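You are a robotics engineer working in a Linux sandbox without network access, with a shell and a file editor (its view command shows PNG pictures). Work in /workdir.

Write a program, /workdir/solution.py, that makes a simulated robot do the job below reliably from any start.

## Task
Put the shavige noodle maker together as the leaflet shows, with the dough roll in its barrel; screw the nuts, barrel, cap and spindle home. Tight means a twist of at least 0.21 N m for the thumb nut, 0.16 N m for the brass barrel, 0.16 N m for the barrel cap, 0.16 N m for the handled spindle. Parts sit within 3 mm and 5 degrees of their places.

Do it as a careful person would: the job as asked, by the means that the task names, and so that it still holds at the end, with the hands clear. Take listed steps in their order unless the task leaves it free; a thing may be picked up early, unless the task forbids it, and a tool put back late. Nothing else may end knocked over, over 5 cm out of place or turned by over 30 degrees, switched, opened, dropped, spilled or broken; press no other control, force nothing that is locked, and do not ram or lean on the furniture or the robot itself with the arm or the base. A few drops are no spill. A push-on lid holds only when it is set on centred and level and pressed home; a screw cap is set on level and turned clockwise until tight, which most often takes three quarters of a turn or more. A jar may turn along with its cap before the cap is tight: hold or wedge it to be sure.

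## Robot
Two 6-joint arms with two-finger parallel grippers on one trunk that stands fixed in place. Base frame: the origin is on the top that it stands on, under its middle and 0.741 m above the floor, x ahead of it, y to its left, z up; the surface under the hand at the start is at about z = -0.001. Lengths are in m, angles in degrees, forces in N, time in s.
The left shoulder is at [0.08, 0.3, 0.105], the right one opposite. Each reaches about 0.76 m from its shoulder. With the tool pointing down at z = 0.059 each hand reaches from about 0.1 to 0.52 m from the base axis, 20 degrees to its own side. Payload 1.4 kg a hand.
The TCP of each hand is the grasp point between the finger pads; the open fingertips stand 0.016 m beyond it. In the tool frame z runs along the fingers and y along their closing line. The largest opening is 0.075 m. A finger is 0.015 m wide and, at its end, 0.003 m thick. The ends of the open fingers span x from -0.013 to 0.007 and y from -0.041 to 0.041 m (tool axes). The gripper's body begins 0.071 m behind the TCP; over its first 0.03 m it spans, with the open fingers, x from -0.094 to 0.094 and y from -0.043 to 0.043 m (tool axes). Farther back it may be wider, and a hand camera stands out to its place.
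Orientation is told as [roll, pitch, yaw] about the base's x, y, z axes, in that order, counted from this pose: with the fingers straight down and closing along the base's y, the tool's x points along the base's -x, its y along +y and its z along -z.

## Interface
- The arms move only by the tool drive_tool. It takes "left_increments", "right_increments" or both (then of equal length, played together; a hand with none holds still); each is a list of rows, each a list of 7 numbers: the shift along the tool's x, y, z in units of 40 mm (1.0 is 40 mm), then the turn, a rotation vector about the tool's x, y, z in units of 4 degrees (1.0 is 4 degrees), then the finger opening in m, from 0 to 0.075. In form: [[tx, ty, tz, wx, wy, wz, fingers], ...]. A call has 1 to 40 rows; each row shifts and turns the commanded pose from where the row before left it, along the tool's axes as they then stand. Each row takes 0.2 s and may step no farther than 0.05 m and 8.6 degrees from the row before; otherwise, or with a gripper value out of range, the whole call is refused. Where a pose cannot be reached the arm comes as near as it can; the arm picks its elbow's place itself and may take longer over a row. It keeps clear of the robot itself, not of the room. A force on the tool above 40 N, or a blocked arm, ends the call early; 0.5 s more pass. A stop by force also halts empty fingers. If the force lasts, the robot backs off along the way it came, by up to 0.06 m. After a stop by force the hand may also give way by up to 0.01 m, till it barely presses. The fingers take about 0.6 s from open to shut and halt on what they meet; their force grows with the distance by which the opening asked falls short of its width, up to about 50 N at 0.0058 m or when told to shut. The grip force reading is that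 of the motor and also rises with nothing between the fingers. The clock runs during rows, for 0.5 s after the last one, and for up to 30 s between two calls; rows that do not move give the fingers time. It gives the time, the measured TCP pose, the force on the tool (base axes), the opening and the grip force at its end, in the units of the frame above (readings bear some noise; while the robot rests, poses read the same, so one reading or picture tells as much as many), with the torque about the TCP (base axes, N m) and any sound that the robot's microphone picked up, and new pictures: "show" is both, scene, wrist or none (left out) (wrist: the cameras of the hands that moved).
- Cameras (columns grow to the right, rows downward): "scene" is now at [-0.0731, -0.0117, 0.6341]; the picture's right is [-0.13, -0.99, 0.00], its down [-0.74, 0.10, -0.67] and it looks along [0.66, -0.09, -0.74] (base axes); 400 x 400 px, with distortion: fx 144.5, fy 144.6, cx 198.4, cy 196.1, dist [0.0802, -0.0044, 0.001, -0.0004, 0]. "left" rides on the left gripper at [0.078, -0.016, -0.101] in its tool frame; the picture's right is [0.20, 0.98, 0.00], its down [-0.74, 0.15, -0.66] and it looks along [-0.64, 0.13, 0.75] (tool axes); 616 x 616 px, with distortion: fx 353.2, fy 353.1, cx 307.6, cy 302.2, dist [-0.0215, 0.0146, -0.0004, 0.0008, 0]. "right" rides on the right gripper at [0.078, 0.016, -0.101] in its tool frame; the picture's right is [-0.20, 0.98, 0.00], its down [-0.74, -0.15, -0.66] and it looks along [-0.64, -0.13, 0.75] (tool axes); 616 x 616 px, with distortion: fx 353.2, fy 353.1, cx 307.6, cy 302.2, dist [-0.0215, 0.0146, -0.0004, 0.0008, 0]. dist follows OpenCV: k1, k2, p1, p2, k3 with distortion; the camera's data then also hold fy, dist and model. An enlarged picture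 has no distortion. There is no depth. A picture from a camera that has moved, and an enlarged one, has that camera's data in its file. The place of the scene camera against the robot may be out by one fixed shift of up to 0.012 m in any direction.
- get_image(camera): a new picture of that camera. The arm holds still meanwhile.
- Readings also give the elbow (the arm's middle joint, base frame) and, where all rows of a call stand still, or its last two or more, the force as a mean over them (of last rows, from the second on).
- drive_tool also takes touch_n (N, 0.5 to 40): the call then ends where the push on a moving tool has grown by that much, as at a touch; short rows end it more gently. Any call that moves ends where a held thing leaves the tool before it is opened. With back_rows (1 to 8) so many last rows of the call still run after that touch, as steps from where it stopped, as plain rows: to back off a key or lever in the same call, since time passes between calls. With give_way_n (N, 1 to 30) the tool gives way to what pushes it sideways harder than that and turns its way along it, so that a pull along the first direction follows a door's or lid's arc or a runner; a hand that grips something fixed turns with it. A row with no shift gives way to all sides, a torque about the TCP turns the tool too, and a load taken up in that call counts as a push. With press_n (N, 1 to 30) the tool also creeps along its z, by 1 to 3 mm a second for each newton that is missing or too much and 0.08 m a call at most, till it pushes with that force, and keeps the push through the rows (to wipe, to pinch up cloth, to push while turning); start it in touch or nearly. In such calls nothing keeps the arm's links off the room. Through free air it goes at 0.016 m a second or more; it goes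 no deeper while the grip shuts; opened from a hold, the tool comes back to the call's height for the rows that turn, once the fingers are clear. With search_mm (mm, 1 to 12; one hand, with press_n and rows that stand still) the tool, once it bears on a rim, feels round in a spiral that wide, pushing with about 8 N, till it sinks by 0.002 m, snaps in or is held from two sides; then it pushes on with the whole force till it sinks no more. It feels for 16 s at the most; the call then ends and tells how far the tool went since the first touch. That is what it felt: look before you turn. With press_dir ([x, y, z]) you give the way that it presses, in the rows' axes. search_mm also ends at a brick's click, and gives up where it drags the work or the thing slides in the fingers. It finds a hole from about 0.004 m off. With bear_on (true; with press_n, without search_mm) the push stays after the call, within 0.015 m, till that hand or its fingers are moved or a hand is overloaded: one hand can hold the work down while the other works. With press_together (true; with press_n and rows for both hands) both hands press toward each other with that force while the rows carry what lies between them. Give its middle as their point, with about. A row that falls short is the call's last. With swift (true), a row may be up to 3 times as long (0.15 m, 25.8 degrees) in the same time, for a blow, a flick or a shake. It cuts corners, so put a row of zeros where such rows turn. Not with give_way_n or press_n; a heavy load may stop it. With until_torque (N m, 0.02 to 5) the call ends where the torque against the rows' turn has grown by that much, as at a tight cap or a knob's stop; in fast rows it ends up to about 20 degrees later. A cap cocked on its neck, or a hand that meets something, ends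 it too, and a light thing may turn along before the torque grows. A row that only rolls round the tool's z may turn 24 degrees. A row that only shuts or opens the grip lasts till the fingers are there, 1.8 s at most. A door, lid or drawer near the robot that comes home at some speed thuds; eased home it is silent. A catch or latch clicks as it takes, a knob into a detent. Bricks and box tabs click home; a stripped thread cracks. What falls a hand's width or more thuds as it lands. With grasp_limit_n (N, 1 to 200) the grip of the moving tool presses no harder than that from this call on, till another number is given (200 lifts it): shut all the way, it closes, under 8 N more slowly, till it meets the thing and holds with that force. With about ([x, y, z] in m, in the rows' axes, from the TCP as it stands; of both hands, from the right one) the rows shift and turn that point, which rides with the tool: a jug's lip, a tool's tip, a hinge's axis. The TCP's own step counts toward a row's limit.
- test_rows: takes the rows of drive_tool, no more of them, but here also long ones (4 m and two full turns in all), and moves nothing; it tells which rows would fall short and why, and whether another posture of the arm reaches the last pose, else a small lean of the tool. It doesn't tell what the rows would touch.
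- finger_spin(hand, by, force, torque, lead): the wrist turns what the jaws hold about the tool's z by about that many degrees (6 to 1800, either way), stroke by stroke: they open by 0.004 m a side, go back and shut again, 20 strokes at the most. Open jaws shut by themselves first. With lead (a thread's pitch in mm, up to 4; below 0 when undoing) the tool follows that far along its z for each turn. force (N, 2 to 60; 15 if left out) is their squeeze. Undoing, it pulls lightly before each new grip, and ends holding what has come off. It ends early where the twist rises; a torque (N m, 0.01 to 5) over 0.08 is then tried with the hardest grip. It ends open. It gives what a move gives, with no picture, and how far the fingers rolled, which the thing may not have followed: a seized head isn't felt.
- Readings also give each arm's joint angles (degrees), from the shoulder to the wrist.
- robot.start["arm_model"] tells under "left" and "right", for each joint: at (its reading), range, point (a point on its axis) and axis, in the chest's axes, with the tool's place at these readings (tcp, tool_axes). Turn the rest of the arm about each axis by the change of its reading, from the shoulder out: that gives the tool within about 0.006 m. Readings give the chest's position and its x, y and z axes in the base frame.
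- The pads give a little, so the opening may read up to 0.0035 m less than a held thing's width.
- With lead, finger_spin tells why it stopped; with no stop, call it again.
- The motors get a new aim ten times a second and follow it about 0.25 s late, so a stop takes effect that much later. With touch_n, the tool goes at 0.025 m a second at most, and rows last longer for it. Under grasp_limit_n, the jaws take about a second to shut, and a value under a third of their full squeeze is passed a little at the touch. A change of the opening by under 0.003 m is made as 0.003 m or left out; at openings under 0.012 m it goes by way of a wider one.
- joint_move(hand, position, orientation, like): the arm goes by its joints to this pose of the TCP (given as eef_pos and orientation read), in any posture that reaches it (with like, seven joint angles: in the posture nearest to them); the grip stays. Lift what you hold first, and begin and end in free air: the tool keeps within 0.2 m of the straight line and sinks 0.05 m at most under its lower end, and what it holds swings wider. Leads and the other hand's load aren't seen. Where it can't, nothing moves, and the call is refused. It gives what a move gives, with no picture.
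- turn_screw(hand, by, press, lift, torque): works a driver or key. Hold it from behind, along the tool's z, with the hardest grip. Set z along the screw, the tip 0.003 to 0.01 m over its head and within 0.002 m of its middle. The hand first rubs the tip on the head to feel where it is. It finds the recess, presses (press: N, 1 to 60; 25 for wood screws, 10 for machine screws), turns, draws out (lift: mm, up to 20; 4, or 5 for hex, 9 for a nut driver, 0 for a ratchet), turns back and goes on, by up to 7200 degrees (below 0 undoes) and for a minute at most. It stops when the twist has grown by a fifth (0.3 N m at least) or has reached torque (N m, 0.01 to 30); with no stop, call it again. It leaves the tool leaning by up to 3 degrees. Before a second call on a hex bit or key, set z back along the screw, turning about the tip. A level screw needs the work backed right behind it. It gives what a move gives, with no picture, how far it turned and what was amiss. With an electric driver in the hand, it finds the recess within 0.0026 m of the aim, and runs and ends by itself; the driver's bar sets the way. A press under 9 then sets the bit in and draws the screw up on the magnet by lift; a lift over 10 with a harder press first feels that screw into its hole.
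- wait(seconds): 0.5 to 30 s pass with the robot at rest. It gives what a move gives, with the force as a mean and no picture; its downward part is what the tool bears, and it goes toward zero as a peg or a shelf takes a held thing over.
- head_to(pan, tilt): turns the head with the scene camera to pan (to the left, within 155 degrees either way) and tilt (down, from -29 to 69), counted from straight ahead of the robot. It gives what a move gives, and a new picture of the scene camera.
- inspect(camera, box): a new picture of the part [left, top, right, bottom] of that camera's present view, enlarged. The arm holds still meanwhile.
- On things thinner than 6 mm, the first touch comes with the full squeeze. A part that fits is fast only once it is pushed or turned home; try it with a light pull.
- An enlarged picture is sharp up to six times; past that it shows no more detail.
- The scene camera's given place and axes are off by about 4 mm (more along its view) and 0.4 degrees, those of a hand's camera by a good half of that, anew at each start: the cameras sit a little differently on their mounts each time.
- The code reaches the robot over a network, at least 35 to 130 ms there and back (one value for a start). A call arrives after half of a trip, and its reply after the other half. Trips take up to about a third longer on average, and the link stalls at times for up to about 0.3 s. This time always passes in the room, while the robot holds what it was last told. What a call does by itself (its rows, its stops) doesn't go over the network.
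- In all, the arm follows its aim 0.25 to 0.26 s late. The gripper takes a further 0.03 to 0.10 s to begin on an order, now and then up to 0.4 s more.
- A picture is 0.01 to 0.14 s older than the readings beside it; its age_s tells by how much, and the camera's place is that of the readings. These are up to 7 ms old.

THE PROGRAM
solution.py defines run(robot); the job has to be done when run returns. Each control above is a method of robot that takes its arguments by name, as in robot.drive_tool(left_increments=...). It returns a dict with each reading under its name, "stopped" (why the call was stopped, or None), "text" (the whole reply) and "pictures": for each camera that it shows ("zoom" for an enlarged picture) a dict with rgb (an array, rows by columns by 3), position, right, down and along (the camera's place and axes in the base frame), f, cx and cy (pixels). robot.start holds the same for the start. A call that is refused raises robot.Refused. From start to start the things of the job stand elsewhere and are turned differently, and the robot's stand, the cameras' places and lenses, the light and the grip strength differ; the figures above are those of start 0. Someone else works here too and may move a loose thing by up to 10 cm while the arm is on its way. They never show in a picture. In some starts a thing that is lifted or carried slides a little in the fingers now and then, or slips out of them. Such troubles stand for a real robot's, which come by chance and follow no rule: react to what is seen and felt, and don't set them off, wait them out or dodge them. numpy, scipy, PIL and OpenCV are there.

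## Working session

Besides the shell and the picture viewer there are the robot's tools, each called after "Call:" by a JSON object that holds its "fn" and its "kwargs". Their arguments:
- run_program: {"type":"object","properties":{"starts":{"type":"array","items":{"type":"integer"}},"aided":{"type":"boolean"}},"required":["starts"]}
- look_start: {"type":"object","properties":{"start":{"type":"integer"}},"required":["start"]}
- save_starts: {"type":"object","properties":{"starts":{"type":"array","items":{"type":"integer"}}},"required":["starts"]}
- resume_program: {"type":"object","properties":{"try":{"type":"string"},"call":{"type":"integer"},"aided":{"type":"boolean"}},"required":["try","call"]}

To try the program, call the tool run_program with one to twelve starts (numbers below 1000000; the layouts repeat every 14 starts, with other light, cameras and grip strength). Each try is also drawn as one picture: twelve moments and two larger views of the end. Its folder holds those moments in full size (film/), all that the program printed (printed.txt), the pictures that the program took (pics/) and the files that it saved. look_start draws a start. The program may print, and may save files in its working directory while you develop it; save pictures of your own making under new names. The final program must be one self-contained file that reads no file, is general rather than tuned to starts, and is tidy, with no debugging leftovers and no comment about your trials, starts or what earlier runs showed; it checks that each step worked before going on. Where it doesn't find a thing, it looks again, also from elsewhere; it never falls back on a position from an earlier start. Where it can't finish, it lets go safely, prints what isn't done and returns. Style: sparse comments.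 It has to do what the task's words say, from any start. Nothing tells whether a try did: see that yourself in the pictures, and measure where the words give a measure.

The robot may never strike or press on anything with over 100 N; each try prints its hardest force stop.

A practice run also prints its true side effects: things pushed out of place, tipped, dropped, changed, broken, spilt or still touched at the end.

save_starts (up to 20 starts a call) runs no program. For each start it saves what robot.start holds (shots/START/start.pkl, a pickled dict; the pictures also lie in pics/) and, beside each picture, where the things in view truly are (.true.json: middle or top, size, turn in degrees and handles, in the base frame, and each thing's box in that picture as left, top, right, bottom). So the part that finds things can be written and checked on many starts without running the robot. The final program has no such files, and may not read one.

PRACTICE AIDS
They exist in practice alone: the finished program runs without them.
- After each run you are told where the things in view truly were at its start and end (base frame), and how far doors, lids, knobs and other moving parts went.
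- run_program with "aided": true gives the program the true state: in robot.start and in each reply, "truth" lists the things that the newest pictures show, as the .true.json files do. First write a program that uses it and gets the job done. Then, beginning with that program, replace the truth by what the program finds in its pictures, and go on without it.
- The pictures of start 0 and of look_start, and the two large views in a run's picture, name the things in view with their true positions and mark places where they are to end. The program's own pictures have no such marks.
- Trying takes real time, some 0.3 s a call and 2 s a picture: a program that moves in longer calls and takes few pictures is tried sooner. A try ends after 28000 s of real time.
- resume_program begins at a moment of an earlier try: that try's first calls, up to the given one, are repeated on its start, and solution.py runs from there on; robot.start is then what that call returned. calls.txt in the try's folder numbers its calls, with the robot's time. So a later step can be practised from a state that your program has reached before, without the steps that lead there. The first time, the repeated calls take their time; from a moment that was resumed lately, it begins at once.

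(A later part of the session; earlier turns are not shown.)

```bash
cd /workdir && cat inject.json && cat dev/exp2.py && cat tools/sol_dev.py
```

```text
{"52":{"exp":1,"resume":"050_start52/state_11.pkl","until":12}}
from o_job import *
import json
def peek(s,arm,tag):
    r=s.robot.get_image(camera=arm.side); T={t['name'].split()[1]:t for t in r['truth'] if ' ' in t['name']}; b=np.array(T['barrel']['centre'])
    s.log('PEEK',tag,*['%s %s t%s y%s'%(k,np.round((T[k]['centre']-b)*1000),T[k]['tilt'],T[k]['yaw']) for k in('dough','piston') if k in T],arm.force)
def tamp(s,arm,guide,seat):
    X=json.load(open('/workdir/exp.json')); seat=guide.pose@seat; lean=np.array(X['lean']+[0.])
    peek(s,arm,'lowered')
    for op in X['ops']:
        if op[0]=='go':
            s.bring(arm,shifted(seat,(lean*op[1]+Z*op[2])*MM),.3,False)
        if op[0]=='twist':
            tools=nudged(arm.load.pose,s.miss(arm,shifted(seat,(lean*op[1]+Z*op[2])*MM)))@frame(R=rot(np.outer(np.linspace(0,op[3],9)[1:]*DEG,Z)))@inv(arm.load.grip)
            arm.follow(arm.chain.inverse(tools),.5,False)
        s.log('at',-s.miss(arm,seat)/TWIST); peek(s,arm,str(op))
import sys, traceback, json; sys.path.insert(0,'/workdir/dev')
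import o_job, m_hands
from o_job import *
from devtools import *
START=os.getcwd().split('start')[-1].split('_')[0]
INJ=json.load(open('/workdir/inject.json')).get(START,{})
if 'witness' in INJ: m_hands.WITNESSED=tuple(BANDS)
class E(Job,Debug):
    def travel(s,arm,goal):
        if arm.load and s.done in INJ.get('drop',[]):
            INJ['drop'].remove(s.done); way=s.route(arm,goal)
            arm.follow([arm.q+(way[0]-arm.q)*.25]); arm.opening=OPEN; arm.follow([arm.q+(way[0]-arm.q)*.3])
            arm.shut(20); arm.unload(); raise Trouble('injected drop')
        return super().travel(arm,goal)
    def peek(s,arm,tag):
        if 'peek' in INJ and s.done>=10:
            r=s.robot.get_image(camera=arm.side)
            s.log('PEEK',tag,*['%s %s t%s'%(t['name'].split()[1],np.round(np.array(t['centre'])*1000),t['tilt']) for t in r.get('truth') or [] if any(k in t['name'] for k in ('dough','piston','brass barrel','sieve'))])
    def release(s,arm):
        s.peek(arm,'held'); super().release(arm); s.peek(arm,'released')
    def save(s,name):
        s.peek(min(s.arms,key=lambda a:norm(a.tool[:3,3]-s.base.centre)),'end'); super().save(name)
if 'exp' in INJ:
    import exp2; E.tamp=exp2.tamp; E.peek=exp2.peek
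watch(Arm)
def run(robot):
    t=time.time(); o_job.Job=E; r=Rec(robot)
    try:
        if 'resume' in INJ:
            e=E.__new__(E); e.restore(r,'/workdir/runs/'+INJ['resume']); e.holds={k:Holds(k,e.arms[0].hull) for k in BANDS}
            for step in STEPS[e.done:INJ.get('until',14)]:
                e.log('STEP',e.done,step[0]); e.persist(7,e.step,*step); e.save(str(e.done))
            e.persist(4,e.clear_hands)
        else: o_job.run(r)
    except Exception as x:
        open('log.txt','a').write(traceback.format_exc()); print('CRASH',repr(x)[:150])
    for l in open('log.txt'):
        if 'TROUBLE' in l: print(l.strip()[:110])
```

```bash
cd /workdir && wc -l dev/*.py && cat dev/m_hands.py
```

```text
    87 dev/a_geom.py
     8 dev/aid.py
   141 dev/b_solids.py
    41 dev/c_shapes.py
   195 dev/d_vision.py
    24 dev/dbg.py
    73 dev/devtools.py
    76 dev/e_chain.py
    99 dev/exp1.py
    15 dev/exp2.py
    73 dev/f_body.py
    22 dev/fake.py
   175 dev/g_arm.py
   197 dev/h_bench.py
   118 dev/i_sight.py
   159 dev/j_find.py
   173 dev/k_survey.py
    35 dev/kin0.py
   135 dev/l_plan.py
   264 dev/m_hands.py
   200 dev/n_screw.py
   192 dev/o_job.py
    19 dev/offl.py
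   108 dev/old_hands.py
    38 dev/refine.py
    18 dev/simple.py
  2685 total
from l_plan import *

SQUEEZE = {"cup": 15, "leg": 25, "collar": 40, "nut": 25, "sieve": 20, "barrel": 40, "dough": 3.5, "piston": 45,
           "cap": 40, "spindle": 40}
WITNESSED = ("spindle",)


def tilt(pose):
    return norm(swing(pose[:3, 2], Z))


def grips(arm, part, width):
    return width - (9 if part.kind == "dough" else 5) * MM < arm.width < width + 3 * MM


class Hands(Planner):
    """Picking parts up, setting them down and fitting them, guided by the hands' cameras."""

    def check(self, arm, part, shift):
        """Measure a part anew; tells whether it is still there."""
        view = self.look(arm, around([part], (3 * shift + 4) * MM))
        turn = 4 * (part.kind in PERIODS or abs(part.pose[2, 2]) < 0.9)
        guesses = [turned(part.pose, part.centre, Z * yaw * DEG) for yaw in {0, -1.5 * turn, 1.5 * turn}]
        fit = self.match(part, view, spread((shift, shift, 2), (2, 2, turn)), guesses, thorough=True)
        self.debug("check", view, [part], fit)
        part.sure = fit.score > LEAST.get(part.kind, 0.5)
        if part.sure:
            change, axis = gap(part.pose, fit.pose), part.pose[:3, 2] * (part.kind not in PERIODS)
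            part.pose = nudged(part.pose, change - np.r_[0, 0, 0, axis] * (change[3:] @ axis))
        return part.sure

    def pick(self, arm, part, number):
        hold, width = self.holds[part.kind].tools[number], self.holds[part.kind].widths[number]
        self.make_way(arm)
        arm.opening = self.holds[part.kind].openings[number]
        self.shunned.append(part.pose @ hold)
        self.travel(arm, self.escape(arm, part.pose @ hold)[-1])
        if not self.check(arm, part, 6):
            raise Trouble("the %s is not where it was" % part.kind)
        if self.clearance(arm, arm.chain.inverse(part.pose @ hold)[None], self.hand(arm), [part]) < -MM:
            raise Trouble("no room to take the %s that way" % part.kind)
        self.close_in(arm, part.pose @ hold)
        self.check(arm, part, 2)
        for _ in range(4):
            miss = gap(arm.tool, part.pose @ hold)
            self.log("miss", miss / TWIST)
            if norm(miss[:3] / (1.5, 1.5, 1)) < MM:
                break
            arm.nudge(arm.tool, miss, (0.9, 0.9, 0.6, 1.5, 1.5, 1.5) * TWIST)
        miss, part.sure = gap(arm.tool, part.pose @ hold)[:3] @ arm.tool[:3, :3], False
        if norm(miss) > 5 * MM:
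            raise Trouble("the fingers do not get around the %s" % part.kind)
        arm.shut(SQUEEZE[part.kind])
        self.log("shut", arm.width / MM)
        if not grips(arm, part, width):
            raise Trouble("the fingers did not close on the %s" % part.kind)
        arm.load, part.hold, part.width, part.source, part.witness = part, number, width, part.pose, None
        part.anchor = part.grip = shifted(inv(hold), miss * (1, 0, 1))
        self.withdraw(arm)

    def release(self, arm):
        width = arm.load.width
        arm.unload()
        arm.open(width + GAP)
        self.withdraw(arm)

    def squash(self, part, view, prior):
        """Give a soft part the shape that it shows between the pads."""
        closing, shapes = part.anchor[1, :3], []
        for share in np.arange(0.04, 0.2, 0.012):
            part.solids = [Group(SHAPES[part.kind], frame(R=np.eye(3) - share * np.outer(closing, closing)))]
            shapes.append((self.match(part, view, prior, [part.pose]).score, part.solids))
        part.solids = max(shapes, key=lambda shape: shape[0])[1]

    def track_load(self, arm, view, search):
        """Measure how the held part sits: the pads keep it centred, but it may shift and swivel between them."""
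        part, pad, closing = arm.load, apply(arm.tool, PAD), arm.tool[:3, 1]
        part.pose, anchor = arm.tool @ part.grip, arm.tool @ part.anchor
        axis = arm.tool[:3, 2] if part.kind == "spindle" else anchor[:3, 2]
        effect = np.kron(np.eye(2), np.array([np.cross(closing, axis), closing, axis]).T)
        effect[:3, 3:] = np.cross(effect[:3, :3].T, anchor[:3, 3] - pad).T
        swivels = 4 if part.kind == "spindle" else 0.8, 4, 3 * (part.kind in PERIODS)
        # The size of the squashed dough does not tell its distance.
        prior = effect @ spread((2.5 * (part.kind != "dough"), 0.5, 2.5), swivels) @ effect.T
        if part.kind == "dough" and search:
            self.squash(part, view, prior)
        fit = self.match(part, view, prior, [part.pose] * search, anchor)
        if fit.score < 0.55:
            guesses = [turned(anchor, pad, closing * swivel * DEG) @ frame(R=rot(Z * spin * DEG))
                       for swivel in range(-18, 19, 6) for spin in (range(-12, 13, 4) if part.kind in PERIODS else [0])]
            swivelled = self.match(part, view, 1.5 * prior, guesses)
            fit = swivelled if swivelled.score > fit.score + 0.025 else fit
        self.debug("held", view, [part], fit)
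        if fit.score < 0.3 or not grips(arm, part, part.width):
            raise Trouble("the %s does not show in the hand" % part.kind)
        part.pose = fit.pose
        if part.kind == "spindle":
            part.pose = trace_thread(fit.pose, view, unit(np.cross(fit.pose[:3, 2], part.centre - view.pose[:3, 3])))
        part.grip = inv(arm.tool) @ part.pose

    def level(self):
        return frame(np.r_[self.base.pose[:2, 3], self.table], rot(Z * heading(self.base.pose[:3, 0])))

    def track_work(self, guide, view, shift):
        """Measure where the work stands, by one of its parts."""
        anchor = self.level() @ inv(self.base.pose) @ guide.pose
        fit = self.match(guide, view, spread((shift, shift, 1.3), (0.3, 0.3, 0.5)), [anchor] * (shift > 1), anchor)
        self.debug("target", view, [guide], fit)
        if fit.seen < 0.04:
            return
        self.base.sure = fit.score > 0.35
        if not self.base.sure:
            raise Trouble("the %s is not where it was" % guide.kind)
        self.shift(self.built, fit.pose @ inv(guide.pose) @ self.base.pose)

    def call_witness(self, arm):
        """Bring the other hand's camera to where it sees the held part from the side."""
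        other, points = self.other(arm), apply(arm.tool @ arm.load.grip, arm.load.skin[::4])
        middle = points.mean(0)
        choices = self.viewpoints(other, middle, 0.25, 0.55, 0.15, 2000, (-10, 110))
        if other.ready and len(choices):
            eyes = (other.chain.forward(choices) @ other.mount)[:, :3, 3]
            across = abs(np.cross(unit(eyes - middle), self.camera(arm)[:3, 3] - middle)[:, 2])
            shown = [1 - hidden(gripper(arm.tool, arm.width), eye, points).mean() for eye in eyes]
            self.travel(other, choices[(across * shown).argmax()])
            arm.regain_aim()
            arm.load.witness, other.adrift = other, True

    def cross_check(self, arm, guide):
        """Let the witness measure what the holding hand sees poorly: how far from it the held part is, and leans."""
        part = arm.load
        view = self.look(part.witness, around([part, guide], 0.012)).behind(gripper(arm.tool, arm.width))
        fit = self.match(guide, view, spread(3, 0.3), [guide.pose])
        self.debug("side", view, [guide], fit)
        if fit.score > 0.45 and fit.seen > 0.1:
            view.pose = guide.pose @ inv(fit.pose) @ view.pose
            axes = np.kron(np.eye(2), rot(Z * heading(part.centre - self.camera(arm)[:3, 3])))
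            guesses = [turned(part.pose, part.centre, axes[:3, 1] * lean * DEG) for lean in range(-6, 7, 3)]
            prior = axes @ spread((3, 0, 1.5), (0, 3, 3 * (part.kind == "spindle"))) @ axes.T
            fit = self.match(part, view, prior, guesses)
            self.debug("cross", view, [part], fit)
            if fit.score > 0.45 and fit.seen > 0.3:
                part.pose = fit.pose
            if part.kind == "spindle":
                part.pose = trace_thread(part.pose, view, axes[:3, 0])
            part.grip = inv(arm.tool) @ part.pose
            self.log("grip", gap(part.anchor, part.grip) / TWIST)

    def compare(self, arm, guide, shift):
        """Measure the held part and the one it is to meet in one picture."""
        arm.load.pose = arm.tool @ arm.load.grip
        view = self.look(arm, around([arm.load, guide], (3 * shift + 3) * MM))
        self.track_load(arm, view, shift > 1)
        self.track_work(guide, view, shift)
        if arm.load.witness:
            self.cross_check(arm, guide)

    def miss(self, arm, goal):
        part = arm.load
        part.pose = arm.tool @ part.grip
        miss = gap(part.pose, goal)
        if part.kind != "collar":
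            miss[3:] = swing(part.pose[:3, 2], goal[:3, 2])
        return miss

    def bring(self, arm, goal, pace, free):
        twist = self.miss(arm, goal)
        arm.straight(nudged(arm.load.pose, twist) @ inv(arm.load.grip), pace, free)

    def align(self, arm, guide, place):
        """Bring the held part to a place given in the frame of the guide."""
        tolerance = (0.45, 0.45, 1.5, 1.2, 1.2, 0.45 if arm.load.kind == "collar" else 20) * TWIST
        for attempt in range(14):
            self.compare(arm, guide, 1)
            miss = self.miss(arm, guide.pose @ place)
            self.log("align", miss / TWIST)
            if norm(miss / tolerance) < 1.6 + 0.1 * attempt:
                return
            arm.nudge(arm.load.pose, miss, tolerance)
        raise Trouble("the %s will not line up" % arm.load.kind)

    def enter(self, arm, guide, place, depth):
        """Dip the held part below a place at the mouth; tells whether it went in."""
        for attempt in range(3):
            miss = self.miss(arm, guide.pose @ place) * (1, 1, 1, 0, 0, 0)
            miss[2] -= depth
            arm.nudge(arm.load.pose, miss, (0.4, 0.4, 1, 2.5, 2.5, 2) * TWIST, False)
            self.compare(arm, guide, 1)
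            miss = self.miss(arm, guide.pose @ place)
            self.log("enter", miss / TWIST, arm.force)
            if miss[2] > 0.5 * depth and norm(miss[:2]) < 3 * MM:
                return True
        return False

    def tamp(self, arm, guide, seat):
        """The dough lands aslant in the barrel; press it level with the piston, too lightly to dent it."""
        for _ in range(4):
            self.compare(arm, guide, 1)
            miss = self.miss(arm, guide.pose @ shifted(seat, -2 * MM * Z))
            self.log("tamp", miss / TWIST, arm.force)
            if miss[2] > -1.5 * MM and norm(miss[3:]) < 1.5 * DEG:
                return
            arm.nudge(arm.load.pose, miss, (0.7, 0.7, 1, 0.8, 0.8, 20) * TWIST, False)

    def insert(self, arm, guide, seat, mouth, let_go):
        """Lower the held part through the mouth and let go of it, at these heights over its seat."""
        part, seat = arm.load, inv(guide.pose) @ seat

        def over(height):
            return guide.pose @ shifted(seat, Z * height)

        self.shunned.append(over(let_go + 3 * MM) @ inv(part.grip))
        self.travel(arm, self.escape(arm, over(mouth + 0.01) @ inv(part.grip), 1)[-1])
        if part.kind in WITNESSED:
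            self.call_witness(arm)
        self.compare(arm, guide, 3)
        self.close_in(arm, over(mouth + 0.007) @ inv(part.grip), 1)
        for attempt in range(4):
            self.align(arm, guide, shifted(seat, Z * (mouth + 0.003)))
            if self.enter(arm, guide, shifted(seat, Z * mouth), min(mouth - let_go + MM, 0.005)):
                self.bring(arm, over(let_go - (5 if part.kind == "piston" else 1) * MM), 0.3, False)
                miss = self.miss(arm, over(let_go))
                self.log("lowered", miss / TWIST, arm.force)
                if max(norm(miss[:2]), -miss[2]) < 5 * MM:
                    break
            self.bring(arm, over(mouth + 0.007), 0.3, False)
            if attempt and not part.witness:
                self.call_witness(arm)
            self.compare(arm, guide, 2)
        else:
            raise Trouble("the %s does not go in" % part.kind)
        for _ in range(3 * (part.kind == "dough")):
            miss = self.miss(arm, over(let_go))
            if norm(miss[:2]) > MM:
                arm.nudge(part.pose, miss, (0.5, 0.5, 2, 1.2, 1.2, 20) * TWIST)
        if part.kind == "piston":
            self.tamp(arm, guide, seat)
        if part.kind == "spindle":
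            twists = frame(R=rot(np.outer(np.arange(1, 7) * -5 * DEG, Z)))
            tools = nudged(part.pose, self.miss(arm, over(let_go - 2 * MM))) @ twists @ inv(part.grip)
            arm.follow(arm.chain.inverse(tools), 0.5, False)
        self.release(arm)
        self.make_way(arm)

    def set_down(self, arm, pose):
        """Put the held part on the table, making up for its swivel in the fingers as far as there is room."""
        part = arm.load
        self.make_way(arm)
        self.shunned.append(pose @ inv(part.anchor))
        self.travel(arm, self.escape(arm, pose @ inv(part.anchor), 4)[-1])
        part.pose = arm.tool @ part.grip
        self.track_load(arm, self.look(arm, around([part], 0.012)), True)
        poses = line(pose @ inv(part.anchor) @ part.grip, pose, 6)[::-1]
        poses[:, 2, 3] = self.table - (poses[:, 2, :3] @ part.skin.T).min(1)
        q = arm.chain.inverse(poses @ inv(part.grip))
        best = poses[np.minimum(self.clearance(arm, q, arm.hull.hand(arm.width), [part]), MM).argmax()]
        self.close_in(arm, best @ inv(part.grip), 3)
        miss = gap(arm.tool @ part.grip, shifted(best, -1.5 * MM * Z))
        self.log("set down", miss / TWIST)
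        if miss[2] < -MM:
            arm.nudge(arm.tool @ part.grip, miss * (0, 0, 1, 0, 0, 0), TWIST, False)
        self.release(arm)
        part.pose = pose
        self.check(arm, part, 6)
```

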